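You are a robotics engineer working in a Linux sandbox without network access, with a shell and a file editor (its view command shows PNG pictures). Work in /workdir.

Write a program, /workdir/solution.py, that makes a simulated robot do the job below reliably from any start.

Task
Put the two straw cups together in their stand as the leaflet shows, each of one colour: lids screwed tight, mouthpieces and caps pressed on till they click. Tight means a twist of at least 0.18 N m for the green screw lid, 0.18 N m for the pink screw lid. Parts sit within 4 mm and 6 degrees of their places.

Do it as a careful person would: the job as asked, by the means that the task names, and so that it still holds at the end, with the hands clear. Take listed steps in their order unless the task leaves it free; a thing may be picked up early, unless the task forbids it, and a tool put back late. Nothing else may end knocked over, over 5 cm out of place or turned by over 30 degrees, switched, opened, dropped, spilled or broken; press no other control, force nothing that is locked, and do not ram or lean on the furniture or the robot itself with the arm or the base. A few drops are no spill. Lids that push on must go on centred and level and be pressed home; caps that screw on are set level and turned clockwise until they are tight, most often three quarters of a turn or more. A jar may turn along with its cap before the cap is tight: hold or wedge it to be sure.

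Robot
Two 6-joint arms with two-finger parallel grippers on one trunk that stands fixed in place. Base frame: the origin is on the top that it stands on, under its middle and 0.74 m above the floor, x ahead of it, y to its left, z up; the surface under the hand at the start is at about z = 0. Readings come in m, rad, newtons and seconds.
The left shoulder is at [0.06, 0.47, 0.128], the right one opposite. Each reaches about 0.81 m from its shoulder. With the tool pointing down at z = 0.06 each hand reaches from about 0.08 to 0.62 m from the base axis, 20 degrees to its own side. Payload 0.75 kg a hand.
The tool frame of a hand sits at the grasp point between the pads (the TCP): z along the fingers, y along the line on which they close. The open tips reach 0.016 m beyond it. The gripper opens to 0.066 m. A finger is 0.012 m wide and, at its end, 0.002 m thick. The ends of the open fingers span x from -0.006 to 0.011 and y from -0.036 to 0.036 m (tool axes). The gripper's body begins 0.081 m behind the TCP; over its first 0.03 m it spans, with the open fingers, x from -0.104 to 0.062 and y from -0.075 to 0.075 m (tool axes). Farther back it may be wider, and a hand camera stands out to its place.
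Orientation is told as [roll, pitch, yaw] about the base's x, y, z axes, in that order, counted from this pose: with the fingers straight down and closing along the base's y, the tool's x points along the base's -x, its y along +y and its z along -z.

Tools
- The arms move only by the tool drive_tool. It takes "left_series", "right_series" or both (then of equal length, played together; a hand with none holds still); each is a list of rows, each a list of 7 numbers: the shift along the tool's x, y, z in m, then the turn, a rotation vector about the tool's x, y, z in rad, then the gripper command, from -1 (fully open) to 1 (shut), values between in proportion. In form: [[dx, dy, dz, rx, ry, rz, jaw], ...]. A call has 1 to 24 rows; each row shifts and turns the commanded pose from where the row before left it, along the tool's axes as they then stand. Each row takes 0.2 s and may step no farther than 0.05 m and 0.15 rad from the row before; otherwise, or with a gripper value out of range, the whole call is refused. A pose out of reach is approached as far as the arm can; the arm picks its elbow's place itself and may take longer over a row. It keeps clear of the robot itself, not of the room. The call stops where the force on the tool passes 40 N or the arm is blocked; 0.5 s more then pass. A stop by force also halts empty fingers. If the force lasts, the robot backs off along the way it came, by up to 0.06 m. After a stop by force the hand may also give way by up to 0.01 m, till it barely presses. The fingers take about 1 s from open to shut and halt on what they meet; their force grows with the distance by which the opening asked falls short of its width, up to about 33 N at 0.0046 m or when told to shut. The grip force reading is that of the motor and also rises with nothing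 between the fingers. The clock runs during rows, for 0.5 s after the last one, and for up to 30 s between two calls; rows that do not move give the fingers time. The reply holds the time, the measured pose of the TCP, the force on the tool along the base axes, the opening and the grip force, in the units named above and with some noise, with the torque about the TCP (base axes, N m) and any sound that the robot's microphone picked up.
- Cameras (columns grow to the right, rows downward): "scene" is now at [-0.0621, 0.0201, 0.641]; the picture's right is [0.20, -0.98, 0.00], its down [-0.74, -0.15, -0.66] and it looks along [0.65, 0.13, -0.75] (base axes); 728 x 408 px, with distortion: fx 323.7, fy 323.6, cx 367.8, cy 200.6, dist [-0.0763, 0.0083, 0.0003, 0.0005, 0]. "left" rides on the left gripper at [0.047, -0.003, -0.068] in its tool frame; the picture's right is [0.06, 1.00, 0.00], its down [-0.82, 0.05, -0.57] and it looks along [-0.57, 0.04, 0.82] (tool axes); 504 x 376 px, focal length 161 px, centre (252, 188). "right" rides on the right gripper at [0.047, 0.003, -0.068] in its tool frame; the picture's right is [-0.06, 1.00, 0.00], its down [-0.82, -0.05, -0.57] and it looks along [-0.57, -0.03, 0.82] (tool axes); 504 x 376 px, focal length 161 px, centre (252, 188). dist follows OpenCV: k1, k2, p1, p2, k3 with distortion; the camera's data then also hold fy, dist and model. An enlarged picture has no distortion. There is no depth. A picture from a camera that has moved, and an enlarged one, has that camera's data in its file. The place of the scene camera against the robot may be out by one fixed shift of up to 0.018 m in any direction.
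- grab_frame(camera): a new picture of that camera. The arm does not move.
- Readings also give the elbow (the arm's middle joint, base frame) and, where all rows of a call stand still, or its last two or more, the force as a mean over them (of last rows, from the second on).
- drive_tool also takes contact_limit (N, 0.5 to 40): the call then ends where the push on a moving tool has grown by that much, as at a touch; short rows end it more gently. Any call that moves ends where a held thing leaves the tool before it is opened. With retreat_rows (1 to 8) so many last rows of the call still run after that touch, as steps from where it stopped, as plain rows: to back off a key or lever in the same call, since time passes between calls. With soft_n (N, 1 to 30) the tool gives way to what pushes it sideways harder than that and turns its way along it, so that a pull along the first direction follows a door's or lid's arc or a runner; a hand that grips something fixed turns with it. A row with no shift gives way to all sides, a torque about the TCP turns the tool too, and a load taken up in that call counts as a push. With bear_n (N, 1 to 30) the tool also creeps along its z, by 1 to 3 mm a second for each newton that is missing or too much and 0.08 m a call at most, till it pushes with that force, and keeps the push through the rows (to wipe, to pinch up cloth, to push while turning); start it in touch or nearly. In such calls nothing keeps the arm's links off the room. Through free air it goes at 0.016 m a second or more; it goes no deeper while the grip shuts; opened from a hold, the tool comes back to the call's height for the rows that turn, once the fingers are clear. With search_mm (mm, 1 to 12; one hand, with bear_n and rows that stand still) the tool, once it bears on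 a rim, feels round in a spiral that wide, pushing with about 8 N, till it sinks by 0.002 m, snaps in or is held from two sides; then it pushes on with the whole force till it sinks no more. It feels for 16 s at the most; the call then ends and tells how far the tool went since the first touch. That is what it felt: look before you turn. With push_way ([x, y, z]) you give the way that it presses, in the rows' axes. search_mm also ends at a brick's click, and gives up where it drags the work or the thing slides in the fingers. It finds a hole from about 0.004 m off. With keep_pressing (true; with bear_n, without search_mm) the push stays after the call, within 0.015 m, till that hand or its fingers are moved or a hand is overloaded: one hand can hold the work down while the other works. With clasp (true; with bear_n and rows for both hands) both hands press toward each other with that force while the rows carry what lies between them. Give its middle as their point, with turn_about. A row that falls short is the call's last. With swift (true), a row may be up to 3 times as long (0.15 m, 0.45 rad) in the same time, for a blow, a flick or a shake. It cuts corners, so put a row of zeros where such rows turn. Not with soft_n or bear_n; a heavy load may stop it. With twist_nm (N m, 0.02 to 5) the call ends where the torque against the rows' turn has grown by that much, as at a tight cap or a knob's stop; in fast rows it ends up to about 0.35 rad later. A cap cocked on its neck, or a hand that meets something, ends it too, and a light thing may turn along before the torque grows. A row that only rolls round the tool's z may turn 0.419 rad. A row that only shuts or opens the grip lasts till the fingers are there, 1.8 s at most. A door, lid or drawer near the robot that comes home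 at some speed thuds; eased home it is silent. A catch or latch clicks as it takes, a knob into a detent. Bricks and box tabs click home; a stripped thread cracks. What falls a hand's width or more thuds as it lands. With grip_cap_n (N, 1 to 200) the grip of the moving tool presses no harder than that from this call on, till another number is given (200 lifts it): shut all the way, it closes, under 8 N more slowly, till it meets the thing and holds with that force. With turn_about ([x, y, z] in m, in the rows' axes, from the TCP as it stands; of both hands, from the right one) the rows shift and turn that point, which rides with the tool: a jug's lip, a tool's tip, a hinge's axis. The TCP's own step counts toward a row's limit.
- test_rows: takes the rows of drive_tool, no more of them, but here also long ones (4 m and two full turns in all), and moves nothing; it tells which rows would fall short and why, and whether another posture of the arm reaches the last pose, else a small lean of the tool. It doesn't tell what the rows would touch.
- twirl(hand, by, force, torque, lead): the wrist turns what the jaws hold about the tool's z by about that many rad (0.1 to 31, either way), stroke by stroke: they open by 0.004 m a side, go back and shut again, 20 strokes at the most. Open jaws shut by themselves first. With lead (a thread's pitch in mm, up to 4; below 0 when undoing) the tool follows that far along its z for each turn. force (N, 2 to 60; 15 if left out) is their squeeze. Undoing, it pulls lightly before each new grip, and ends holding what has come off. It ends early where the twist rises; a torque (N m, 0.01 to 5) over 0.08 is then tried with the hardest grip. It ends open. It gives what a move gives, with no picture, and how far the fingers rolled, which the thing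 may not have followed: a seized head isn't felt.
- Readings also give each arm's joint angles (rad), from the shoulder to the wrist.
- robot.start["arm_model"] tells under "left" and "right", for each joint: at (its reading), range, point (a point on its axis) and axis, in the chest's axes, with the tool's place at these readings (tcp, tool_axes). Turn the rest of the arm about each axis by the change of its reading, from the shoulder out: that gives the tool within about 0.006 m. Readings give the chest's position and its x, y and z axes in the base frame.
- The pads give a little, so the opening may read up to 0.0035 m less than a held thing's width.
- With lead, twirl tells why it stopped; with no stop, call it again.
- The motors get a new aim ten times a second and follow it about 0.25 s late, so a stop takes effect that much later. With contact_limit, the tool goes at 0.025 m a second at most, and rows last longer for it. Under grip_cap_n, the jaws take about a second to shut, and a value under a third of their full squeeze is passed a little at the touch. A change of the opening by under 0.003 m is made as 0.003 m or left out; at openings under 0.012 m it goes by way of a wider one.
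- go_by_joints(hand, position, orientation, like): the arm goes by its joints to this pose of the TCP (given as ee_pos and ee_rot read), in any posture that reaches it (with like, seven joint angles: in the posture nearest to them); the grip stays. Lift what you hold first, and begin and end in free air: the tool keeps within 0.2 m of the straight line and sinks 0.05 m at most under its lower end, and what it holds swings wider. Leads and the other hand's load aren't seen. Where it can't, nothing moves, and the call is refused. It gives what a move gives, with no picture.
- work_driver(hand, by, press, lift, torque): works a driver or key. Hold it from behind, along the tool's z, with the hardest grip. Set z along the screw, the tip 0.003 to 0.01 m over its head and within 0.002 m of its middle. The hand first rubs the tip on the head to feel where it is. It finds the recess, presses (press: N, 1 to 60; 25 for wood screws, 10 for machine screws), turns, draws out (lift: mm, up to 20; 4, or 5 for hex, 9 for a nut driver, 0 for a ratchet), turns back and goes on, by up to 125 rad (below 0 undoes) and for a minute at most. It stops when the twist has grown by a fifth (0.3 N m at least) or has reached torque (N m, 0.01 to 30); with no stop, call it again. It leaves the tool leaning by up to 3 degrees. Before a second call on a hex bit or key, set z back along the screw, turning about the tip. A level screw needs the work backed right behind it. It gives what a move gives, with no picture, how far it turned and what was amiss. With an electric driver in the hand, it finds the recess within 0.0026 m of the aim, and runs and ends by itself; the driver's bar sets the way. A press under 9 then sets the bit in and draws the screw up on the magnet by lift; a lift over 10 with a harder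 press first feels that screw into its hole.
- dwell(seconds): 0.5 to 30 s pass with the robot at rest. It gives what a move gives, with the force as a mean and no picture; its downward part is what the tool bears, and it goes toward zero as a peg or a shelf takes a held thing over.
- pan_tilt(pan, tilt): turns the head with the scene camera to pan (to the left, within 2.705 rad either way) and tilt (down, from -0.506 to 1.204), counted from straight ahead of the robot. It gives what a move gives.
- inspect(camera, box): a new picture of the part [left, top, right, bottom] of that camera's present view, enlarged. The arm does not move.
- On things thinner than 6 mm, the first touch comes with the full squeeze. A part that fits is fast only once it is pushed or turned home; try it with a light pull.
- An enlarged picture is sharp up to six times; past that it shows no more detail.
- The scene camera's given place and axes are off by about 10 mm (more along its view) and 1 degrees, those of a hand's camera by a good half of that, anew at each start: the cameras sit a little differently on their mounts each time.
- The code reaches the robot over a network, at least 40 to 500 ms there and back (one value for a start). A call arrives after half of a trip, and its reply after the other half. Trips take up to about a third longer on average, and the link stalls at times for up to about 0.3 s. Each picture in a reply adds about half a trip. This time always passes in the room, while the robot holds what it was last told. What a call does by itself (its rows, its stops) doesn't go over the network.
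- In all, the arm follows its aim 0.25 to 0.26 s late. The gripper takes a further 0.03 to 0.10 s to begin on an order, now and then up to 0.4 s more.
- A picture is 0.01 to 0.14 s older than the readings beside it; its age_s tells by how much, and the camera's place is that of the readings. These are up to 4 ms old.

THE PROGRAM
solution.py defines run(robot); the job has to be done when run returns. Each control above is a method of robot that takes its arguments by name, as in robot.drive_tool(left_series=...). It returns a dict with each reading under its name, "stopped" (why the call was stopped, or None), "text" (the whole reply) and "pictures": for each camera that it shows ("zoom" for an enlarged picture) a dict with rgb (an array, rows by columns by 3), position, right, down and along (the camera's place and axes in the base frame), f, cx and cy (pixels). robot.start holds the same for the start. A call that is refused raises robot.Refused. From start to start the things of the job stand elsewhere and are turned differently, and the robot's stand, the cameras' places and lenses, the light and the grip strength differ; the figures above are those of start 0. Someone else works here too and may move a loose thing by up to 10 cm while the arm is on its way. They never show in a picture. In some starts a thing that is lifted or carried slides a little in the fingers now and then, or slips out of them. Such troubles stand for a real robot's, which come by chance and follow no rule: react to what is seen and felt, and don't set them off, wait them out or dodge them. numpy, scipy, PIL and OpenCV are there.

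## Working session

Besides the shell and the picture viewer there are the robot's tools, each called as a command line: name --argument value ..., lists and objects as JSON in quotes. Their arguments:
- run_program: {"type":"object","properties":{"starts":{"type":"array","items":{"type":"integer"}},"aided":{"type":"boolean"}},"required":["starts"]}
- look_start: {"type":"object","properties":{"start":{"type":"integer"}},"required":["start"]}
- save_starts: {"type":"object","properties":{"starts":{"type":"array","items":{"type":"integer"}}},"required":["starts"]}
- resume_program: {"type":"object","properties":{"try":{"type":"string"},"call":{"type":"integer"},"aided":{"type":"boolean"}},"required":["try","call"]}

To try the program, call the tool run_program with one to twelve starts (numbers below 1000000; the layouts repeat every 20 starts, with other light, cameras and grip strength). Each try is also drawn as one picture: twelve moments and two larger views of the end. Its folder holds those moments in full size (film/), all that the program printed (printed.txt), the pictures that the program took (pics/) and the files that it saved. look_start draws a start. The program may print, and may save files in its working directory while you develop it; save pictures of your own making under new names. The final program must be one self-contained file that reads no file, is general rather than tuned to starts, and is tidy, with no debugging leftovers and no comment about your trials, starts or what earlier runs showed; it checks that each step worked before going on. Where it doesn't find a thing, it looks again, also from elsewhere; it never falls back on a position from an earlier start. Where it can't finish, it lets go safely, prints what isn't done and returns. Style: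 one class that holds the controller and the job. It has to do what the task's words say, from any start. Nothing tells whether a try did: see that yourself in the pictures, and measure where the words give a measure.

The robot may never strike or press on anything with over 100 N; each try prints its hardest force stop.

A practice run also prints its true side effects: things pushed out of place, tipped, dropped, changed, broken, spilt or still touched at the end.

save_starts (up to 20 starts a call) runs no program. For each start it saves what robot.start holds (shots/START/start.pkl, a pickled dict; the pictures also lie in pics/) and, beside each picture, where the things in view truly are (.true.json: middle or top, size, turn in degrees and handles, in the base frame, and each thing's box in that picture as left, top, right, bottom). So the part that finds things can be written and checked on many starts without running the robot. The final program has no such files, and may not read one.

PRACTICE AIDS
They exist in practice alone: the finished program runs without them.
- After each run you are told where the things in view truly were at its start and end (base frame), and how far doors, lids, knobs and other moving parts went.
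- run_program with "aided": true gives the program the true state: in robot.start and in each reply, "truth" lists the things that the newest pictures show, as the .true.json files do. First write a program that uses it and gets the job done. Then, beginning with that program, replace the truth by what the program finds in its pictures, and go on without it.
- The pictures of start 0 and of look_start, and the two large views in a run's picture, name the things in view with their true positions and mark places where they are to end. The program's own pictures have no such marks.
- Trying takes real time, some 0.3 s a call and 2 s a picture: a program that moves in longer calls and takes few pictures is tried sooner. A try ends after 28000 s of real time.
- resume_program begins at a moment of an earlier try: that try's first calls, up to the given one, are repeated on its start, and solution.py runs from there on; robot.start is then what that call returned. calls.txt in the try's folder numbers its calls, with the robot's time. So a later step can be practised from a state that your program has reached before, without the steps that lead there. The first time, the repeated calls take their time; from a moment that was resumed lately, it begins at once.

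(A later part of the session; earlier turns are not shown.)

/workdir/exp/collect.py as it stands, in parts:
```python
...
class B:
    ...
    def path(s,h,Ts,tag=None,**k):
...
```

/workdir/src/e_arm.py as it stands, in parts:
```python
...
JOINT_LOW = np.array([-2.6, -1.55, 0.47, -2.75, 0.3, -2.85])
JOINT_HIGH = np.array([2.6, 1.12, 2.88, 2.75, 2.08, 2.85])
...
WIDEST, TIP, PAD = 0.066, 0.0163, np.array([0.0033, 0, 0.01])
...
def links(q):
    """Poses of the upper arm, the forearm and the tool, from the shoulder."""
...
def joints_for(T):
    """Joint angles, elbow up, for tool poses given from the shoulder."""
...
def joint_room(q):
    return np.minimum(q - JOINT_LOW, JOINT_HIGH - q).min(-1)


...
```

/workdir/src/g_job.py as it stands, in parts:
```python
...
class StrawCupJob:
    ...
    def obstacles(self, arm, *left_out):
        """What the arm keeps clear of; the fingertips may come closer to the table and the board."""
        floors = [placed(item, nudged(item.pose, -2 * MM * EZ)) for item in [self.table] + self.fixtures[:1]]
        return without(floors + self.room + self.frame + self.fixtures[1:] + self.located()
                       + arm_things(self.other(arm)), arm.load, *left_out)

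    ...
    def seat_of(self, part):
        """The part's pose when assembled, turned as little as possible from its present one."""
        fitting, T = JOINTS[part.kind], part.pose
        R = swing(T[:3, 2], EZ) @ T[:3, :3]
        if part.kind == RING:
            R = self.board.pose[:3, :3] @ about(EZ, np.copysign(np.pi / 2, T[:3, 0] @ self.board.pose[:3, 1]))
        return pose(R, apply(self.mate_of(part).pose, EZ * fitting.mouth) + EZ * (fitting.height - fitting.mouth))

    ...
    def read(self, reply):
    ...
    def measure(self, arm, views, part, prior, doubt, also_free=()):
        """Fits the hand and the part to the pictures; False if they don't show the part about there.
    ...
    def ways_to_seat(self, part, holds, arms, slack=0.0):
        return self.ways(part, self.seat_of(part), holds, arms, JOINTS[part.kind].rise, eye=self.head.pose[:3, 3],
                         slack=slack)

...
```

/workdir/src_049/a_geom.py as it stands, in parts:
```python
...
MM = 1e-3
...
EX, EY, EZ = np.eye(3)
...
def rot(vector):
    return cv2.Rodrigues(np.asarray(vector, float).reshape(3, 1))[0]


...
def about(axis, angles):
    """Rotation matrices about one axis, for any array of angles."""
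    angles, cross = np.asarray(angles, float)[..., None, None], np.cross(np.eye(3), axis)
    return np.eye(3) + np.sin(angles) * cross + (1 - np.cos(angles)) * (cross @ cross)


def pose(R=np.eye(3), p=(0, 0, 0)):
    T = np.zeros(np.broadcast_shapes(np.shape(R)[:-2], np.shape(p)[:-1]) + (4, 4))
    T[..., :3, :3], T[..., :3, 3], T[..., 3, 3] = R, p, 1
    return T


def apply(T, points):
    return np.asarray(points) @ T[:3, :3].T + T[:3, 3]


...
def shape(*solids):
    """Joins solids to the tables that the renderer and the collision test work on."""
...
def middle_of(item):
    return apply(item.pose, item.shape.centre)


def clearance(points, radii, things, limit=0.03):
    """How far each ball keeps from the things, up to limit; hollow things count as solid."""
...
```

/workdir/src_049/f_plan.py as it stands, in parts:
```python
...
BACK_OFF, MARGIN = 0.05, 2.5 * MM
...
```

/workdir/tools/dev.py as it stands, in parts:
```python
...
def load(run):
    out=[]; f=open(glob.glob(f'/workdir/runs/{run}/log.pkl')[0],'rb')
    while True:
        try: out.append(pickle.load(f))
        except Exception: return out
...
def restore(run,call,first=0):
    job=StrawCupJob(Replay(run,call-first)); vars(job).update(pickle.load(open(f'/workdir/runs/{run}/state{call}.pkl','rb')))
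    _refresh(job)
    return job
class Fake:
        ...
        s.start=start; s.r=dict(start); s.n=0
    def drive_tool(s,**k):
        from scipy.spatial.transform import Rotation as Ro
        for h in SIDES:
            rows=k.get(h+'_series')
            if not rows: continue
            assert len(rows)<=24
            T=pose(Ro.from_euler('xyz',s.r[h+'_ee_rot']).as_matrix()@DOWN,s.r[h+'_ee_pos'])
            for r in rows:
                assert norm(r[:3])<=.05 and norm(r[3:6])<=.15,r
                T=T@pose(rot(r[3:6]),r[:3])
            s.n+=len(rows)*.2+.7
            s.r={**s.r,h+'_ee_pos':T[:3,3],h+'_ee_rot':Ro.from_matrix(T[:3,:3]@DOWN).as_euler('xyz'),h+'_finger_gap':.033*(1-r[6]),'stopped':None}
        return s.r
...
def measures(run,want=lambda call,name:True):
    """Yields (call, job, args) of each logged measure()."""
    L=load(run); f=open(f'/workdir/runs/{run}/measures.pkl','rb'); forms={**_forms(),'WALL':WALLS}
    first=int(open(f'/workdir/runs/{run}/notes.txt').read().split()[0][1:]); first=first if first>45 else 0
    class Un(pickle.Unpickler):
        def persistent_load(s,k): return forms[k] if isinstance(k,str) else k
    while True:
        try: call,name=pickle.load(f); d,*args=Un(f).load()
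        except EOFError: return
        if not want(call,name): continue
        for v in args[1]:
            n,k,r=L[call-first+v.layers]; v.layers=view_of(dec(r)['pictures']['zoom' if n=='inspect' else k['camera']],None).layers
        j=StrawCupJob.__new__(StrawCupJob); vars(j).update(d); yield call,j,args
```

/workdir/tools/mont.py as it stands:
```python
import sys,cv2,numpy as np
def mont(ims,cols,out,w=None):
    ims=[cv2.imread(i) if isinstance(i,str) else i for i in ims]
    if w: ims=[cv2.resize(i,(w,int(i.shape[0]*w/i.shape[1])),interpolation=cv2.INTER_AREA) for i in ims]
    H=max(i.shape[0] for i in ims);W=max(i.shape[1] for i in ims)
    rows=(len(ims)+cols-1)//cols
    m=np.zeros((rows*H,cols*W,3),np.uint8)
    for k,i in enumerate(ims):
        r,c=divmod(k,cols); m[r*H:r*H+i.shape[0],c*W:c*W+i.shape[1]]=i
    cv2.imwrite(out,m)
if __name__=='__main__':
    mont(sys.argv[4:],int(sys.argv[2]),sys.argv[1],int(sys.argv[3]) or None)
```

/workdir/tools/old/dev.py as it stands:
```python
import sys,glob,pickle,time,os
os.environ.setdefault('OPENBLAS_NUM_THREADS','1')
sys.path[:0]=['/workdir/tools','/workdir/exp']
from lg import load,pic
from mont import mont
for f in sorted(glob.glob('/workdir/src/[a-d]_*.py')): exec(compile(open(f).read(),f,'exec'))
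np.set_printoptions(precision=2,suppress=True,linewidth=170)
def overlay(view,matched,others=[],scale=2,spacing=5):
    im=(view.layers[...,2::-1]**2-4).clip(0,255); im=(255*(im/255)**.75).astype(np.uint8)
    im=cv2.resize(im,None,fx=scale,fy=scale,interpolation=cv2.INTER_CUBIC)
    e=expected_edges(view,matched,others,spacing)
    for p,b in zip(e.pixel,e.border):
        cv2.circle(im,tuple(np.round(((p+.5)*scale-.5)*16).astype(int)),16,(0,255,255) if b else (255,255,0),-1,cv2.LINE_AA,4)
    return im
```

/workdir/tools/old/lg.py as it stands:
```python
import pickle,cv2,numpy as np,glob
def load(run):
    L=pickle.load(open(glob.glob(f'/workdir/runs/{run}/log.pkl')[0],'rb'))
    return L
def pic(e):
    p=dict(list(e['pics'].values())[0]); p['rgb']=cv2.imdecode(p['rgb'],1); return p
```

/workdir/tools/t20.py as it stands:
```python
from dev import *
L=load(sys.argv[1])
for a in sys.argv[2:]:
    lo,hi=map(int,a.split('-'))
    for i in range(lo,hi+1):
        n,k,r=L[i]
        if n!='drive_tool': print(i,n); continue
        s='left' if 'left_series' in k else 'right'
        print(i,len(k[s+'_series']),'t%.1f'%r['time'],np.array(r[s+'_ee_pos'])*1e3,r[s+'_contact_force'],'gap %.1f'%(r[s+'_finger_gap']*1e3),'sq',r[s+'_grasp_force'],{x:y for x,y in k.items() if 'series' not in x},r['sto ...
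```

```bash
cd /workdir; cat src/f_plan.py; cat tools/ms.py
```

```text
# ---------------------------------------------------------------------------- planning

def through(*postures):
    """Close joint waypoints from one posture to the next."""
    return np.vstack([np.linspace(a, b, 2 + int(norm((b - a) * (1, 1, 0.8, 0.4, 0.4, 0.25)) / 0.025))
                      for a, b in zip(postures, postures[1:])])


def swing_of_load(arm, postures):
    """The points that the held part would sweep if it swung down between the pads in these postures."""
    points, middle = (apply(arm.hold, p) - PAD for p in (arm.load.shape.skin[::3], arm.load.shape.centre))
    downs = -links(postures)[2][:, 2, :3]
    angles = np.r_[0, np.arctan2(np.cross(middle, downs)[:, 1], downs[:, ::2] @ middle[::2])].clip(-1, 1)
    return np.vstack(apply_each(pose(about(EY, np.linspace(angles.min(), angles.max(), 5)), PAD), points))


def free_path(arm, goal, things, random):
    """A short way to the goal's joint angles that keeps well clear of the things, or None."""
    gap, ends = max(arm.gap, WIDEST * (1 - arm.jaw) / 2), np.array([arm.q, goal])

    def keeping(wanted, slope, load):
        """A test whether a path has the wanted room, which it may gain at this slope from either end."""
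        def test(path):
            tips = links(path)[2][:, :3, 3]
            allowed = np.minimum((at_ends - 2 * MM + slope * norm(tips[:, None] - tips[[0, -1]])).min(1), wanted)
            return all(np.all(room_around(arm, path[::k], gap, things, load) >= allowed[::k]) for k in (5, 1))

        at_ends = room_around(arm, ends, gap, things, load)
        return test

    def raised(q, height):
        T = links(q)[2]
        options = joints_for(pose(T[:3, :3], T[:3, 3] * np.linspace(1, (0.6, 0.6, 1), 9) + EZ * height))
        return options[np.argmax(np.minimum(joint_room(options), 0))]

    heights = 0, 0.03, 0.065, 0.1, 0.17
    routes = [(), *product([raised(arm.q, z) for z in heights], [raised(goal, z) for z in heights])]
    middle = (arm.q + goal) / 2 * (1, 0, 0, 1, 1, 1) + (0, -0.3, 1.6, 0, 0, 0)
    for via in middle + random.normal(size=(24, 6)) * (0.4, 0.3, 0.3, 0.5, 0.3, 0.5):
        routes.append((raised(arm.q, random.uniform(0, 0.12)), via, raised(goal, random.uniform(0, 0.12))))
    paths = sorted((through(arm.q, *route, goal) for route in routes
                    if all(joint_room(q) > -0.05 for q in route)), key=len)
    held = apply(arm.hold, arm.load.shape.skin) if arm.load else None
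    demands = [[keeping(wanted, slope, held)] for wanted, slope in ((0.028, 0.15), (0.01, 0.15), (0.01, 0.05))]
    if arm.load:
        demands.insert(0, demands[0] + [keeping(0.01, 0.4, swing_of_load(arm, ends))])
    return next((path for tests in demands for path in paths if all(test(path) for test in tests)), None)


def viewing_postures(arm, target, things, random, count=9):
    """Postures with widely differing wrists from which the hand's camera sees the target."""
    x, y, z, heading, tilt, spin = random.uniform((-0.2, -0.05, 0.17, -np.pi, 0, -np.pi),
                                                  (0.08, 0.3, 0.26, np.pi, 1.1, np.pi), (3000, 6)).T
    tools = pose(about(EZ, heading) @ about(EY, tilt) @ about(EZ, spin) @ DOWN, target + np.c_[x, y * arm.sign, z])
    cameras, q = tools @ arm.mount, joints_for(inverse(arm.base) @ tools)
    facing = np.sum(unit(target - cameras[:, :3, 3]) * (tools[:, :3, :3] @ (-0.8, 0, 0.6)), 1)
    q = q[(joint_room(q) > 0.2) & (facing > 0.8) & (np.abs(q[:, 3]) < 1.8)]
    q = q[room_around(arm, q, WIDEST, things + [thing("parts", TABLE, pose(p=EZ * 0.11))]) > 0.029]
    chosen = [q[norm(q - arm.q).argmin()]]
    while len(chosen) < count:
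        chosen.append(q[norm((q[:, None] - chosen) * (2, 1, 1, 1, 1.5, 0.6)).min(1).argmax()])
    tour = [chosen.pop(0)]
    while chosen:
        tour.append(chosen.pop(norm(chosen - tour[-1]).argmin()))
    return tour


# Where a part may be held, in mm: x, z, width and the depth of the tips beyond that point;
# then a cost and the angles in degrees by which the line of closing is turned from y, about x and about z.
GRIP_SITES = {
    CUP: [(0, 86, 52, 8, 0, 0, 0), (0, 85, 52, 5, 0.3, 0, 0), (0, 58, 58.6, 10, 1.5, 0, 0),
          (0, 20, 55, 12, 1.5, 0, 0)],
    RING: [(50, 1, 7, 10, 0, 0, 0), (56.3, -17, 7, 7, 1, 0, 0), *((56.2, -14, 7, 5, 2, 0, a) for a in (-60, 60, 90)),
           *((41.5, 3, 7, bite, cost, roll, 0) for bite, cost in ((7, 0.4), (4.5, 0.8))
             for roll in range(-75, 76, 15))],
    STRAW: [(0, 103, 10, 11, 0, 0, 0), (0, 104, 10, 6, 0.4, 0, 0), (0, 62, 7, 7, 1.2, 0, 0), (0, 40, 7, 5, 1.6, 0, 0)],
    LID: [(0, 23, 37.8, 3, 0, 0, 0), (0, 24.5, 37.8, 3, 0.6, 0, 0), (0, 12, 59.6, 6, 0.8, 0, 0),
          (0, 13.4, 26.8, -9, 2, 90, 0)],
    MOUTHPIECE: [(0, 11, 17, 5.5, 0, 0, 0), (0, 11, 17, 3.5, 0.3, 0, 0), (0, 19, 38, 4.5, 1.2, 90, 0)],
    CAP: [(0, 30, 44.4, 11, 0, 0, 0), (0, 34, 44.4, 6, 0.4, 0, 0), (0, 15, 44.2, 7, 1, 0, 0),
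          (0, 27.5, 55, -2, 2, 90, 0)],
}
# Manners of taking it: how much wider the fingers open in mm, by how many degrees they may stand
# askew, so that a lying part swings into line as they close, and a cost.
MANNERS = [(13, 0, 0), (7, 0, 1.2), (19, 24, 1), (19, -24, 1)]
BACK_OFF, MARGIN = 0.05, 2.5 * MM


@cache
def grips_for(kind):
    """Poses of the tool on a part at which only the pads touch it; held tells the pose once they have closed."""
    def touch(tools, *gaps):
        balls = np.vstack([hand_balls(gap) for gap in gaps])
        return clearance(apply_each(tools, balls[:, :3]), balls[:, 3], [part]).min(1) < 0.3 * MM

    part, grips = thing(kind, SHAPES[kind], pose()), []
    for x, z, width, bite, cost, roll, yaw in GRIP_SITES[kind]:
        pitches, flips = [0] if roll == 90 else range(-170, 181, 10), [0, 180] if x or roll else [0]
        pitch, flip = np.reshape(np.meshgrid(pitches, flips), (2, -1)) * DEG
        site, pads = pose(p=(x * MM, 0, z * MM)), pose(p=(-PAD[0], 0, bite * MM - TIP))
        turns = pose(rot(np.array([roll, 0, yaw]) * DEG) @ about(EY, pitch) @ DOWN @ about(EZ, flip))
        turns = turns[~touch(site @ turns @ pads, (width + 2.5) * MM)]
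        holds = [Record(tool=T, gap=min((width + 10) * MM, WIDEST), skew=0) for T in site @ turns @ pads]
        for spare, skew, extra in MANNERS if kind in (STRAW, MOUTHPIECE, CAP) and not roll else MANNERS[:2]:
            tools, gap = site @ pose(about(EX, skew * DEG)) @ turns @ pads, min((width + spare) * MM, WIDEST)
            grips += [Record(tool=T, gap=gap, skew=skew, held=held, width=width * MM, cost=cost + extra)
                      for T, held, blocked in zip(tools, holds, touch(tools, gap)) if not blocked]
    return grips


def approaches(arm, kind, T, grips, things, rise, eye=None, slack=0, margin=MARGIN):
    """For each grip, the cost and the best tool pose for taking a part from pose T or leaving it there.

    The part is also raised by rise, the hand keeps out of the sight of eye if it can, and there is
    room for it to swing about the pads by the angle slack.
    """
    count = 2 if kind == RING else 72 if len(grips) == 1 else 36
    level = swing(EZ, T[:3, 2]) @ about(EZ, np.arctan2(T[1, 2], T[0, 2]))
    spun = pose((T[:3, :3] if kind == RING else level) @ about(EZ, np.arange(count) * 2 * np.pi / count), T[:3, 3])
    tools = spun @ np.array([grip.tool for grip in grips])[:, None]
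    q = joints_for(inverse(arm.stand) @ np.stack([tools, tools @ pose(p=-EZ * BACK_OFF), pose(p=EZ * rise) @ tools]))
    room, (gaps, skews) = joint_room(q).min(0) - slack, np.array([(grip.gap, grip.skew) for grip in grips]).T
    possible = (room > 0) & (np.abs(q - q[0]).max((0, -1)) < 0.8) & (tools[..., 2, 2] < 0.3 - slack)
    possible &= (skews == 0)[:, None] | (np.abs(spun[:, 2, 0]) > 0.85)
    space = np.zeros(room.shape)
    for gap in np.unique(gaps):
        chosen = possible & (gaps == gap)[:, None]
        space[chosen] = 1
        for stage in q:
            space[chosen] = np.minimum(space[chosen], room_around(arm, stage[chosen], gap, things, slack=slack))
            chosen &= space > margin
    cost = (0.4 * np.arccos(np.clip(-tools[..., 2, 2], -1, 1)) ** 2 + 1.5 * np.clip(1 - room / 0.3, 0, 1) ** 2
            + 2 * np.clip(1 - space / 0.008, 0, 1) ** 2 + 0.02 * norm(q[0, ..., 3::2]) ** 2)
    if eye is not None:
        palm = (tools @ (-0.02, 0, -0.11, 1))[..., :3] - T[:3, 3]
        cost += np.clip(1.2 - norm(np.cross(palm, unit(eye - T[:3, 3]))) / 0.08, 0, 0.7)
    cost[~possible | (space <= margin)] = np.inf
    return cost.min(1), tools[np.arange(len(grips)), cost.argmin(1)]


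from dev import *
import dev; W=[]; dev.note=lambda t,*a:W.append(1) if 'WIDER' in t else None
run=sys.argv[1]; out=[]
for call,j,args in measures(run):
    W.clear(); ok=j.measure(*args); p=args[2]; m=p.match
    out.append((run,call,p.kind,len(args[1]),p.carrier is args[0],ok,len(W),m.outline,m.outer,m.detail,m.inner))
pickle.dump(out,open(f'/tmp/ms_{run}.pkl','wb'))
```

```bash
cd /workdir/tools; ls ../runs/053_start318/state*; cat > t50.py <<'EOF'
from dev import *
job=restore('053_start318',417)
arm=[a for a in job.arms if a.load][0]; part=arm.load
print('hold axis in tool',arm.hold[:3,2], 'pad in part', apply(inverse(arm.hold),PAD)/MM, 'nominal', arm.errand.grip.held.tool[:3,2], apply(arm.errand.grip.held.tool,PAD)/MM)
holds=[Record(tool=inverse(arm.hold), gap=arm.errand.grip.held.gap, skew=0)]
for a in job.arms:
    print(a.side, job.ways_to_seat(part,holds,[a])[0])
T=job.seat_of(part); print(T[:3,3], arm.stand[:3,3])
count=72
spun=pose(about(EZ,np.arange(count)*2*np.pi/count),T[:3,3]); tools=spun@holds[0].tool
q=joints_for(inverse(arm.stand)@np.stack([tools,tools@pose(p=-EZ*BACK_OFF),pose(p=EZ*0.098)@tools]))
print(np.round(joint_room(q)[:,::6],2)); k=joint_room(q).min(0).argmax(); print(q[:,k], JOINT_LOW, JOINT_HIGH)
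EOF
python3 t50.py; python3 mont.py /tmp/m.png 3 600 ../runs/053_start318/o079_m.jpg ../runs/053_start318/o080_m.jpg ../runs/053_start318/o081_m.jpg ../runs/053_start318/o101_m.jpg ../runs/053_start318/o102_m.jpg ../runs/053_start318/o103_m.jpg; python3 t20.py 053_start318 361-367 | cut -c1-260
```

```text
../runs/053_start318/state161.pkl
../runs/053_start318/state214.pkl
../runs/053_start318/state275.pkl
../runs/053_start318/state320.pkl
../runs/053_start318/state348.pkl
../runs/053_start318/state367.pkl
../runs/053_start318/state371.pkl
../runs/053_start318/state378.pkl
../runs/053_start318/state386.pkl
../runs/053_start318/state394.pkl
../runs/053_start318/state400.pkl
../runs/053_start318/state406.pkl
../runs/053_start318/state412.pkl
../runs/053_start318/state417.pkl
../runs/053_start318/state422.pkl
../runs/053_start318/state429.pkl
../runs/053_start318/state489.pkl
../runs/053_start318/state51.pkl
../runs/053_start318/state550.pkl
../runs/053_start318/state609.pkl
../runs/053_start318/state627.pkl
../runs/053_start318/state668.pkl
../runs/053_start318/state99.pkl
hold axis in tool [ 0.04 -0.01 -1.  ] pad in part [-3.49  1.62 88.85] nominal [-0.77  0.   -0.64] [-3.6   0.   99.98]
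left [[inf]]
right [[inf]]
[ 0.38 -0.03  0.03] [ 0.09 -0.48  0.13]
[[ 0.35  0.31  0.29  0.3   0.32  0.36  0.4   0.43  0.16 -0.21  0.32  0.39]
 [ 0.07 -0.01 -0.07 -0.06  0.01  0.09  0.17  0.22  0.16 -0.21  0.21  0.15]
 [-0.27 -0.27 -0.27 -0.27 -0.27 -0.27 -0.27 -0.27 -0.27 -0.27 -0.27 -0.27]]
[[1.   0.71 0.82 0.04 1.63 1.48]
 [0.99 0.77 0.54 0.04 1.84 1.49]
 [1.   0.87 0.2  0.04 2.09 1.5 ]] [-2.6  -1.55  0.47 -2.75  0.3  -2.85] [2.6  1.12 2.88 2.75 2.08 2.85]
361 3 t511.2 [94.3 92.8 39.7] [0.1, -2.8, 0.7] gap 7.2 sq 17.7 {'grip_cap_n': 12} None None
362 7 t513.3 [94.7 91.3 80.8] [-0.3, 0.9, -4.1] gap 7.2 sq 17.5 {} None None
363 inspect
364 14 t517.2 [237.4  56.9 195.9] [-5.1, -7.0, -3.4] gap 8.0 sq 11.3 {} None None
365 13 t520.5 [363.8 -17.3 238.5] [1.1, 0.8, 2.6] gap 8.0 sq 11.5 {} None None
366 inspect
367 inspect
```

View /tmp/m.png

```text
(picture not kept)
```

```bash
cd /workdir/tools; cat t20.py; ls -d ../runs/0[34]*_* ../runs/05* | while read d; do [ -f $d/log.pkl ] && echo -n "$(basename $d) "; done; echo; cat > t51.py <<'EOF'
from dev import *
import re
for d in sorted(glob.glob('/workdir/runs/0[345]*_*')):
    if not os.path.exists(d+'/log.pkl'): continue
    lines=open(d+'/notes.txt').read().split('\n')
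    first=int(lines[0].split()[0][1:])
    if first>45: continue
    L=load(os.path.basename(d)); name=None
    for k,l in enumerate(lines):
        if '] plan ' in l: name=l.split('] plan ')[1]
        if 'gripped' in l and name and ('straw' in name):
            c=int(l.split()[0][1:]); side='left' if ' left ' in name else 'right'
            seq=[(round(L[i][2][side+'_finger_gap']*1e3,1),round(L[i][2][side+'_grasp_force'],1)) for i in range(c,min(c+7,len(L))) if L[i][0]=='drive_tool']
            off=next((m for m in lines[k:k+9] if '] off' in m or 'TROUBLE' in m),'')
            print(os.path.basename(d)[:3]+os.path.basename(d)[9:],c,name.split('tilt')[1][:19],' '.join(f'{a}/{b}' for a,b in seq[:4]),'|',re.sub(r'.*straw','',off)[:32])
EOF
python3 t51.py
```

```text
from dev import *
L=load(sys.argv[1])
for a in sys.argv[2:]:
    lo,hi=map(int,a.split('-'))
    for i in range(lo,hi+1):
        n,k,r=L[i]
        if n!='drive_tool': print(i,n); continue
        s='left' if 'left_series' in k else 'right'
        print(i,len(k[s+'_series']),'t%.1f'%r['time'],np.array(r[s+'_ee_pos'])*1e3,r[s+'_contact_force'],'gap %.1f'%(r[s+'_finger_gap']*1e3),'sq',r[s+'_grasp_force'],{x:y for x,y in k.items() if 'series' not in x},r['stopped'],r.get('heard'))
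030_start12 030_start13 030_start14 030_start15 030_start17 030_start18 030_start19 030_start24 031_start100 031_start101 031_start102 031_start103 031_start105 031_start106 031_start107 031_start108 031_start110 031_start111 033_start110 036_start200 036_start201 036_start202 036_start203 036_start204 036_start205 036_start206 036_start207 036_start208 036_start209 037_start204 038_start204 039_start210 039_start211 039_start212 039_start213 039_start214 039_start215 039_start216 039_start217 039_start218 039_start219 040_start214 041_start214 043_start307 043_start327 043_start347 044_start307 045_start307 046_start307 047_start204 048_start307 049_start310 049_start311 049_start312 049_start313 049_start314 049_start315 049_start316 049_start317 049_start318 049_start319 052_start18 053_start318 053_start401 053_start404 053_start405 053_start406 053_start411 053_start412 053_start416 053_start418 053_start438 
03012 277  10.21 10.00  10.00 7.4/18.4 7.4/18.3 7.4/18.3 7.4/18.7 | 
03012 315  37.08 40.00  10.00 7.7/15.4 7.7/15.1 7.7/15.3 7.7/15.1 | 
03013 272  9.94 10.00  10.00  7.4/21.1 7.4/21.5 7.4/21.3 7.4/20.9 | 
03013 320  9.99 70.00  10.00  7.4/19.9 7.4/19.3 7.4/19.6 7.4/19.6 | 
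03014 292  31.22 50.00  10.00 7.3/17.6 7.3/17.5 7.3/18.0 7.3/17.9 | 
03014 335  9.69 70.00  10.00  7.9/12.1 7.9/11.9 7.9/12.0 7.9/12.5 | 
03015 266  8.21 60.00  10.00  7.1/19.5 7.1/20.1 7.1/19.3 7.1/19.9 | 
03015 310  30.99 50.00  10.00 7.7/14.8 7.7/14.8 7.7/14.8 7.7/14.9 | 
03017 303  23.28 60.00  10.00 6.9/21.7 7.3/22.0 7.3/22.3 7.3/22.2 | 
03017 345  28.74 70.00  10.00 7.1/19.6 7.1/19.4 7.1/19.1 7.1/19.6 | 
03018 273  21.17 90.00  10.00 7.6/18.1 7.6/18.1 7.6/18.5 7.6/18.4 | 
03018 312  37.75 100.00 (STOP 5.0/14.5 5.0/14.1 5.0/13.7 5.0/15.0 | 
03018 336  35.50 40.00  10.00 7.3/19.5 7.3/19.1 7.3/19.6 7.3/19.0 | 
03019 289  33.16 40.00  10.00 7.3/18.9 7.3/18.9 7.3/19.9 7.3/19.1 | 
03019 334  10.00 10.00  10.00 7.2/19.7 7.2/19.5 7.2/19.3 7.4/20.0 | 
03024 271  60.84 30.00  10.00 7.1/21.3 7.1/21.5 7.1/21.5 7.3/22.5 | 
03024 310  9.91 10.00  10.00  7.3/19.7 7.3/19.7 7.3/19.5 7.3/20.2 | 
031100 290  41.36 40.00  10.00 7.6/16.4 7.6/17.0 7.6/16.6 7.6/17.0 | 
031100 329  29.87 80.00  10.00 7.6/11.5 7.6/11.3 7.6/12.0 27.7/0.1 |  has slipped out
031101 290  44.76 30.00  10.00 7.4/18.8 7.4/18.9 7.4/19.1 27.4/0.2 |  has slipped out
031101 312  9.92 10.00  10.00  7.5/18.2 7.5/18.7 7.5/18.3 27.5/0.1 |  has slipped out
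031101 336  15.65 80.00  10.00 7.2/15.6 7.2/15.9 7.2/16.2 7.2/16.1 | 
031102 305  31.95 50.00  10.00 7.2/21.6 7.2/21.4 7.2/21.9 27.3/0.0 |  has slipped out
031102 332  43.97 80.00  10.00 7.5/17.6 7.5/18.1 7.5/18.1 7.5/18.1 | 
031102 374  44.09 30.00  10.00 7.5/18.0 7.5/18.4 7.5/19.1 7.5/18.8 | 
031103 278  41.57 40.00  10.00 7.5/18.2 7.5/17.8 7.5/18.3 27.5/0.1 |  has slipped out
031103 295  41.77 40.00  10.00 7.1/18.0 7.1/18.0 7.1/18.1 7.1/18.1 | 
031103 340  32.67 60.00  10.00 7.5/16.7 7.5/17.0 7.5/16.2 7.5/16.0 | 
031105 314  0.18 0.00  10.00 2 7.3/20.8 7.3/20.4 7.3/20.9 7.3/20.8 | 
031105 352  20.02 20.00  10.00 7.8/14.2 7.8/14.3 7.8/13.9 27.8/0.0 |  has slipped out
031105 371  45.24 40.00  10.00 7.3/16.9 7.3/17.0 7.3/17.2 7.3/16.9 | 
031106 331  45.10 30.00  10.00 7.4/20.5 7.4/19.6 7.4/19.8 7.4/20.1 | 
031106 370  29.83 80.00  10.00 7.4/20.0 7.4/19.9 7.4/20.5 7.4/20.0 |  has slipped out
031106 404  55.22 110.00 (STOP 5.1/14.2 5.3/10.9 5.3/10.8 5.3/10.7 | 
031106 430  49.13 30.00  10.00 7.4/21.0 7.4/21.0 7.4/21.4 7.4/20.6 | 
031107 354  20.19 20.00  10.00 7.4/19.5 7.4/21.2 7.4/20.4 7.4/20.6 | 
031107 401  18.75 70.00  10.00 7.6/16.6 7.6/17.0 7.6/16.4 27.6/0.0 |  has slipped out
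031107 423  23.78 100.00 (STOP 5.0/14.5 5.0/14.1 5.0/15.2 5.0/14.0 | 
031107 457  48.50 30.00  10.00 7.6/18.1 7.6/17.6 7.6/18.1 7.6/17.8 | 
031108 373  42.13 40.00  10.00 7.8/14.5 7.8/14.9 7.8/15.0 7.8/14.6 | 
031108 411  10.01 10.00  10.00 7.6/14.4 7.6/14.6 7.6/14.4 27.6/0.0 |  has slipped out
031108 435  27.74 100.00 (STOP 5.3/13.2 5.3/13.3 5.3/13.5 5.3/13.6 | 
031108 457  25.50 50.00  10.00 7.5/14.9 7.5/14.8 7.5/15.3 7.5/14.7 | 
031110 289  19.65 70.00  10.00 7.2/19.3 7.2/19.5 7.2/19.1 7.2/19.3 | 
031110 331  9.90 10.00  10.00  7.5/15.2 7.5/14.3 7.5/14.2 7.5/14.9 | 
031111 287  10.08 10.00  10.00 7.7/15.4 7.7/15.2 7.7/15.5 7.7/16.0 | 
031111 329  11.61 70.00  10.00 7.7/14.0 7.7/14.7 7.7/14.4 7.7/14.7 |  has slipped out
031111 351  19.09 10.00  10.00 7.7/15.6 7.7/16.1 7.7/15.5 7.7/15.1 | 
036200 273  41.40 40.00  10.00 7.4/22.1 7.4/22.0 7.4/22.3 7.4/22.2 | 
036200 313  29.87 80.00  10.00 7.6/18.7 7.6/18.9 7.6/19.2 7.6/19.4 | 
036201 300  44.72 30.00  10.00 7.5/19.0 7.5/19.3 7.5/18.5 7.5/18.5 | 
036201 342  10.00 10.00  10.00 7.3/19.7 7.4/19.9 7.4/19.9 7.4/20.1 | 
036202 285  15.19 60.00  10.00 8.0/11.5 8.0/11.4 8.0/11.4 8.0/11.1 | 
036202 326  48.84 30.00  10.00 7.7/12.9 7.7/13.1 7.7/13.2 7.7/13.4 | 
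036203 282  40.77 40.00  10.00 7.5/18.7 7.5/18.4 7.5/18.7 7.5/18.4 | 
036203 326  29.91 60.00  10.00 7.5/18.2 7.5/17.9 7.5/17.7 7.5/18.3 | 
036204 289  60.79 30.00  10.00 7.2/18.3 7.2/18.8 7.2/18.5 7.2/18.9 | 
036204 330  9.82 10.00  10.00  7.7/15.4 7.7/14.9 7.7/14.5 7.7/14.9 | 
036205 271  0.16 0.00  10.00 2 7.8/15.9 7.8/15.8 7.8/15.5 7.8/15.4 | 
036205 315  19.97 20.00  10.00 7.5/14.7 7.5/14.7 7.5/14.7 7.8/15.4 | 
036206 285  44.78 30.00  10.00 7.5/17.4 7.5/17.6 7.5/17.4 7.5/17.6 | 
036206 325  29.80 80.00  10.00 7.2/19.2 7.2/19.6 7.2/19.1 7.2/19.5 | 
036207 261  20.23 20.00  10.00 7.5/19.8 7.5/19.0 7.5/19.7 7.5/19.7 | 
036207 305  18.75 70.00  10.00 7.3/22.7 7.3/22.7 7.3/22.1 7.3/22.6 | 
036208 264  41.83 40.00  10.00 7.7/14.1 7.7/14.2 7.7/14.1 7.7/13.6 | 
036208 304  9.78 10.00  10.00  7.5/13.7 7.5/14.1 7.5/14.4 7.5/14.0 | 
036209 271  38.79 70.00  10.00 7.7/12.4 7.7/12.3 7.7/12.3 7.7/12.0 | 
036209 314  47.06 40.00  10.00 7.7/11.8 7.7/11.7 7.7/11.4 7.7/11.9 | 
039210 262  19.38 70.00  10.00 7.6/11.1 7.6/10.9 7.6/11.1 7.6/11.1 | 
039210 309  9.90 10.00  10.00  7.6/13.1 7.6/12.7 7.6/12.7 7.6/13.0 | 
039211 276  10.09 10.00  10.00 7.4/18.7 7.4/19.4 7.4/19.1 7.4/19.2 | 
039211 321  16.02 60.00  10.00 7.6/18.6 7.6/18.9 7.6/18.4 7.6/18.1 | 
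039212 275  10.06 10.00  10.00 7.7/15.5 7.7/16.2 7.7/15.9 7.7/15.9 | 
039212 315  37.16 40.00  10.00 7.7/16.1 7.7/15.8 7.7/15.5 7.7/15.9 | 
039213 286  9.96 10.00  10.00  7.6/18.9 7.6/18.4 7.6/18.8 7.6/18.2 | 
039213 321  9.92 70.00  10.00  7.3/19.2 7.3/18.4 7.3/19.1 7.3/18.3 | 
039214 293  1.45 70.00  10.00  7.0/19.2 7.0/18.9 7.0/19.2 7.0/19.8 | 
039215 263  8.40 60.00  10.00  7.2/19.1 7.2/18.8 7.2/19.4 7.2/18.6 | 
039215 310  30.86 50.00  10.00 7.2/19.7 7.2/19.8 7.2/19.6 7.2/19.9 | 
039216 270  26.10 50.00  10.00 7.8/13.2 7.8/13.3 7.8/12.8 7.8/13.2 | 
039216 313  9.82 10.00  10.00  7.8/10.7 7.8/10.7 7.8/10.5 7.8/10.6 | 
039217 267  23.16 60.00  10.00 7.4/18.5 7.4/18.9 7.4/18.9 7.4/17.9 | 
039217 309  28.75 70.00  10.00 7.0/19.2 7.0/18.9 7.0/19.3 7.0/19.2 | 
039218 287  30.62 90.00  10.00 7.8/10.8 7.8/10.0 7.8/10.1 7.8/10.7 | 
039218 336  37.51 100.00 (STOP 5.1/11.1 5.1/11.5 5.1/11.1 5.1/11.0 | 
039218 368  24.56 50.00  10.00 8.2/11.3 8.2/11.1 8.2/11.6 8.2/11.5 | 
039219 286  33.65 40.00  10.00 7.2/19.5 7.2/19.4 7.2/19.2 7.2/18.7 | 
039219 329  9.92 10.00  10.00  7.3/20.0 7.4/19.8 7.4/20.6 7.4/20.2 | 
043307 277  20.16 20.00  10.00 7.4/20.1 7.4/20.5 7.4/19.9 7.4/20.4 | 
043307 317  18.75 70.00  10.00 7.4/18.5 7.4/18.5 7.4/18.5 7.4/18.3 | 
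043327 272  20.18 20.00  10.00 7.4/17.8 7.4/18.0 7.4/17.9 7.4/18.6 | 
043327 319  18.75 70.00  10.00 7.4/15.7 7.4/15.7 7.4/15.2 7.4/15.3 | 
043347 262  20.20 20.00  10.00 7.6/14.0 7.6/14.3 7.6/14.4 7.6/14.5 | 
043347 303  18.75 70.00  10.00 7.7/14.0 7.7/14.4 7.7/14.2 7.7/13.9 | 
049310 280  27.18 100.00 (STOP 5.0/12.3 5.0/12.2 5.0/11.5 5.0/12.1 | 
049310 311  23.59 60.00  10.00 7.6/12.6 7.6/12.2 7.6/12.5 7.6/12.8 | 
049310 358  9.83 10.00  10.00  7.6/16.3 7.6/16.2 7.6/16.6 7.6/16.0 | 
049311 272  10.17 10.00  10.00 7.5/14.4 7.5/15.2 7.5/15.1 7.5/14.9 | 
049311 315  11.43 70.00  10.00 7.4/19.2 7.4/18.7 7.4/19.0 7.4/19.7 | 
049312 280  10.00 10.00  10.00 7.5/18.5 7.5/19.0 7.5/19.3 7.5/19.0 | 
049312 319  37.10 40.00  10.00 7.6/18.7 7.5/18.5 7.5/18.7 7.5/18.9 | 
049313 278  9.98 10.00  10.00  7.7/15.2 7.7/15.1 7.7/14.8 7.7/15.1 | 
049313 316  9.94 70.00  10.00  7.0/20.2 7.0/20.2 7.0/20.1 7.0/20.2 | 
049314 276  31.43 50.00  10.00 7.2/17.3 7.2/18.3 7.2/18.1 7.2/17.7 | 
049314 318  1.77 70.00  10.00  7.2/15.3 7.2/15.6 7.2/15.0 7.2/15.2 | 
049315 275  8.29 60.00  10.00  6.8/20.1 6.8/19.6 6.8/19.5 6.8/19.5 | 
049315 316  24.67 50.00  10.00 7.6/18.7 7.6/18.1 7.6/19.4 7.6/18.7 | 
049316 273  26.17 50.00  10.00 7.6/14.9 7.6/15.5 7.6/15.5 7.6/15.4 | 
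049316 316  9.85 10.00  10.00  7.6/15.0 7.2/15.3 7.2/15.0 7.2/15.0 | 
049317 272  16.53 60.00  10.00 7.5/14.2 7.5/13.1 7.5/14.0 7.5/13.5 | 
049317 318  28.77 70.00  10.00 7.2/17.9 7.2/17.0 7.2/17.2 7.2/17.2 | 
049318 278  21.42 90.00  10.00 7.6/16.9 7.6/16.8 0.0/23.5 0.0/23.5 |  has slipped out
049318 294  25.64 110.00 (STOP 4.8/12.7 5.2/12.6 4.8/12.2 4.8/12.8 | 
049318 316  14.88 60.00  10.00 7.6/16.8 7.6/16.5 7.6/17.2 7.6/16.7 | 
049318 363  2.94 80.00 (STOPOV 4.8/14.0 4.8/13.6 4.8/13.7 5.2/14.7 | 
049318 406  14.83 60.00  10.00 8.0/14.8 8.0/13.9 8.0/14.0 8.0/14.3 | 
049319 280  33.48 40.00  10.00 7.7/11.8 7.7/12.3 7.7/11.8 7.7/12.3 | 
049319 323  9.92 10.00  10.00  7.8/14.1 7.8/14.0 7.8/13.6 7.7/14.3 | 
053318 293  21.37 90.00  10.00 8.0/13.3 8.0/13.0 8.0/13.1 8.0/12.9 | 
053318 336  37.55 100.00 (STOP 5.6/11.9 5.2/11.1 5.2/12.2 5.2/11.9 | 
053318 361  25.57 50.00  10.00 7.2/17.7 7.2/17.5 8.0/11.3 8.0/11.5 |  isn't where it should be
053401 301  45.04 30.00  10.00 7.8/14.1 7.8/14.5 7.8/13.9 7.8/13.3 | 
053401 340  10.14 10.00  10.00 7.8/14.5 7.8/14.3 7.8/14.5 7.8/14.1 | 
053404 280  60.71 30.00  10.00 7.5/16.8 7.5/16.6 7.5/16.6 7.5/16.7 | 
053404 319  9.84 10.00  10.00  7.5/15.8 7.5/16.1 7.5/15.9 7.5/16.1 | 
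053405 286  0.19 0.00  10.00 2 7.6/18.1 7.6/18.2 7.6/18.3 7.6/18.1 | 
053405 331  20.00 20.00  10.00 7.2/17.3 7.2/17.7 7.2/17.0 7.2/17.3 | 
053406 270  45.00 30.00  10.00 7.2/18.8 7.2/17.7 7.2/18.3 7.2/18.5 | 
053406 310  29.76 80.00  10.00 7.2/19.3 7.2/19.6 7.2/19.9 7.2/19.0 | 
053411 269  9.95 10.00  10.00  7.3/18.5 7.3/18.2 7.3/19.4 7.3/18.8 | 
053411 318  11.62 70.00  10.00 7.6/18.2 7.6/17.8 7.6/18.3 7.6/17.8 | 
053412 264  10.09 10.00  10.00 7.5/14.5 7.5/14.6 7.5/14.9 7.5/14.8 | 
053412 301  37.29 40.00  10.00 7.5/18.4 7.5/18.3 7.5/18.3 7.5/17.8 | 
053416 279  26.27 50.00  10.00 7.6/18.9 7.6/18.9 7.6/19.4 7.6/18.0 | 
053416 322  9.88 10.00  10.00  7.2/18.6 7.2/18.9 7.2/19.0 7.2/18.7 | 
053418 289  21.07 90.00  10.00 7.6/20.1 7.6/21.1 7.6/20.7 7.6/20.5 | 
053418 334  22.79 100.00 (STOP 5.1/13.7 5.1/13.5 5.1/13.8 5.1/14.1 | 
053418 356  18.01 60.00  10.00 7.4/19.0 7.4/19.6 7.4/19.5 7.4/19.5 | 
053438 270  21.15 90.00  10.00 8.0/10.8 8.0/10.6 8.0/10.3 8.0/11.0 | 
053438 317  37.58 100.00 (STOP 5.3/11.3 5.3/11.2 5.3/11.5 5.3/11.0 | 
053438 344  34.62 40.00  10.00 7.3/17.3 7.3/17.5 7.3/17.3 7.3/17.3 | 
```

```bash
cd /workdir/tools; cat > t52.py <<'EOF'
from dev import *
run='053_start318'; L=load(run)
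for call,j,args in measures(run,lambda c,n:c==363):
    j.measure(*args); arm=args[0]; part=arm.load; break
T=arm.order
things=j.obstacles(arm)
for c in (364,365):
    for r in L[c][1]['right_series']:
        T=T@pose(rot(r[3:6]),r[:3]); q=joints_for(T)+arm.offsets; P=arm.stand@links(q)[2]
        pts=apply(P@arm.hold,part.shape.skin)
        d=[(clearance(pts,0,[t],0.2).min(),t.name) for t in things]; d.sort()
        print(c,P[:3,3]/MM,'end',apply(P@arm.hold,[0,0,0])/MM,np.round(q,2).tolist(),[(round(a/MM),b) for a,b in d[:3]])
for p in j.parts: print(p.name, None if p.pose is None else middle_of(p)/MM)
EOF
python3 t52.py | cut -c1-220; grep -n -i "slid\|slip" ../runs/053_start318/printed.txt ../runs/053_start318/calls.txt | head
```

```text
[0 o1]   measure [-0.77 -0.29  0.99  0.11  0.14  0.01] pink valve straw 1.00 9 1.00 9 
364 [115.38  74.17  82.24] end [112.4  171.37  48.81] [1.46, 0.49, 1.42, 0.24, 0.84, -0.19] [(47, 'table'), (56, 'guard'), (62, 'mast')]
364 [115.93  74.21  96.4 ] end [113.21 171.38  62.87] [1.46, 0.48, 1.4, 0.23, 0.88, -0.17] [(61, 'guard'), (62, 'table'), (69, 'mast')]
364 [122.34  73.62 114.75] end [123.33 170.52  80.38] [1.45, 0.46, 1.36, 0.24, 0.93, -0.12] [(71, 'guard'), (78, 'mast'), (79, 'table')]
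364 [134.35  72.74 112.6 ] end [142.52 167.95  74.63] [1.42, 0.48, 1.33, 0.27, 0.97, -0.05] [(73, 'table'), (78, 'guard'), (84, 'mast')]
364 [146.36  71.74 117.45] end [161.37 164.91  76.63] [1.38, 0.48, 1.31, 0.29, 1.0, 0.03] [(76, 'table'), (76, 'green dust cap'), (88, 'guard')]
364 [158.37  70.41 123.72] end [179.74 160.91  79.83] [1.35, 0.49, 1.29, 0.32, 1.04, 0.1] [(63, 'green dust cap'), (79, 'table'), (92, 'board')]
364 [170.37  68.71 130.33] end [197.5  155.88  83.02] [1.32, 0.49, 1.26, 0.35, 1.08, 0.18] [(52, 'green dust cap'), (82, 'table'), (85, 'board')]
364 [182.4   66.6  137.29] end [214.59 149.85  86.23] [1.29, 0.49, 1.24, 0.38, 1.11, 0.26] [(43, 'green dust cap'), (81, 'board'), (85, 'table')]
364 [194.44  64.07 144.63] end [230.92 142.86  89.54] [1.25, 0.5, 1.21, 0.41, 1.15, 0.34] [(40, 'green dust cap'), (81, 'board'), (88, 'pin')]
364 [206.53  61.08 152.35] end [246.45 134.96  93.01] [1.22, 0.5, 1.19, 0.44, 1.19, 0.42] [(39, 'green dust cap'), (83, 'pin'), (84, 'board')]
364 [218.66  57.58 160.46] end [261.1  126.18  96.7 ] [1.19, 0.5, 1.16, 0.47, 1.23, 0.51] [(41, 'green dust cap'), (81, 'green handle ring'), (81, 'pin')]
364 [230.85  53.55 168.99] end [274.85 116.57 100.69] [1.15, 0.51, 1.14, 0.5, 1.26, 0.59] [(46, 'green dust cap'), (66, 'green handle ring'), (70, 'green cup')]
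364 [243.09  48.92 177.93] end [287.65 106.17 105.06] [1.11, 0.51, 1.11, 0.53, 1.3, 0.68] [(54, 'green dust cap'), (54, 'green handle ring'), (58, 'green cup')]
364 [255.39  43.63 187.29] end [299.48  95.01 109.9 ] [1.08, 0.51, 1.08, 0.57, 1.34, 0.76] [(45, 'green handle ring'), (50, 'green cup'), (50, 'green valve straw')]
365 [267.74  37.64 197.09] end [310.34  83.1  115.29] [1.04, 0.51, 1.06, 0.6, 1.39, 0.85] [(41, 'green handle ring'), (43, 'green valve straw'), (43, 'green cup')]
365 [280.13  30.85 207.32] end [320.21  70.46 121.31] [1.0, 0.52, 1.03, 0.63, 1.43, 0.94] [(43, 'green valve straw'), (43, 'green handle ring'), (43, 'green cup')]
365 [292.55  23.19 217.98] end [329.11  57.09 128.05] [0.96, 0.52, 1.0, 0.67, 1.47, 1.04] [(46, 'green valve straw'), (47, 'green cup'), (48, 'green handle ring')]
365 [304.99  14.57 229.09] end [337.06  42.95 135.61] [0.92, 0.53, 0.97, 0.7, 1.52, 1.13] [(55, 'green valve straw'), (56, 'green cup'), (56, 'pink handle ring')]
365 [317.39   4.89 240.61] end [344.08  28.02 144.04] [0.88, 0.53, 0.94, 0.74, 1.56, 1.23] [(47, 'pink cup'), (54, 'pink handle ring'), (64, 'green handle ring')]
365 [329.72  -5.96 252.55] end [350.2   12.23 153.44] [0.84, 0.53, 0.91, 0.78, 1.61, 1.33] [(46, 'pink cup'), (57, 'pink handle ring'), (77, 'green handle ring')]
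365 [341.92 -18.09 264.88] end [355.44  -4.51 163.86] [0.8, 0.54, 0.88, 0.81, 1.66, 1.44] [(52, 'pink cup'), (66, 'pink handle ring'), (93, 'green handle ring')]
365 [353.91 -31.64 277.57] end [359.84 -22.3  175.34] [0.75, 0.54, 0.84, 0.85, 1.71, 1.54] [(64, 'pink cup'), (78, 'pink handle ring'), (112, 'green handle ring')]
365 [365.61 -46.73 290.56] end [363.42 -41.27 187.9 ] [0.71, 0.54, 0.81, 0.9, 1.76, 1.66] [(76, 'pink cup'), (91, 'pink handle ring'), (133, 'green handle ring')]
365 [375.04 -43.45 271.06] end [369.75 -39.13 168.46] [0.69, 0.57, 0.83, 0.9, 1.73, 1.65] [(57, 'pink cup'), (71, 'pink handle ring'), (118, 'green handle ring')]
365 [379.61 -32.71 240.45] end [374.62 -28.77 137.82] [0.71, 0.61, 0.86, 0.89, 1.68, 1.6] [(26, 'pink cup'), (40, 'pink handle ring'), (93, 'green handle ring')]
365 [381.89 -28.85 226.89] end [376.99 -25.   124.25] [0.71, 0.63, 0.88, 0.89, 1.66, 1.57] [(13, 'pink cup'), (27, 'pink handle ring'), (83, 'green handle ring')]
365 [381.89 -28.85 226.89] end [376.99 -25.   124.25] [0.71, 0.63, 0.88, 0.89, 1.66, 1.57] [(13, 'pink cup'), (27, 'pink handle ring'), (83, 'green handle ring')]
green cup [376.31 111.    65.16]
pink cup [377.86 -25.3   65.37]
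green handle ring [375.93 110.95  74.31]
pink handle ring [378.09 -25.71  74.41]
green valve straw [375.64 111.17  88.39]
pink valve straw [113.12 114.84  58.98]
green screw lid [245.81 315.68  22.76]
pink screw lid [ 296.6  -248.9    22.83]
green mouthpiece [201.26 -94.26   8.14]
pink mouthpiece [222.05 -52.75   9.81]
green dust cap [256.02 122.04  30.88]
pink dust cap [ 196.43 -256.49   22.53]
```

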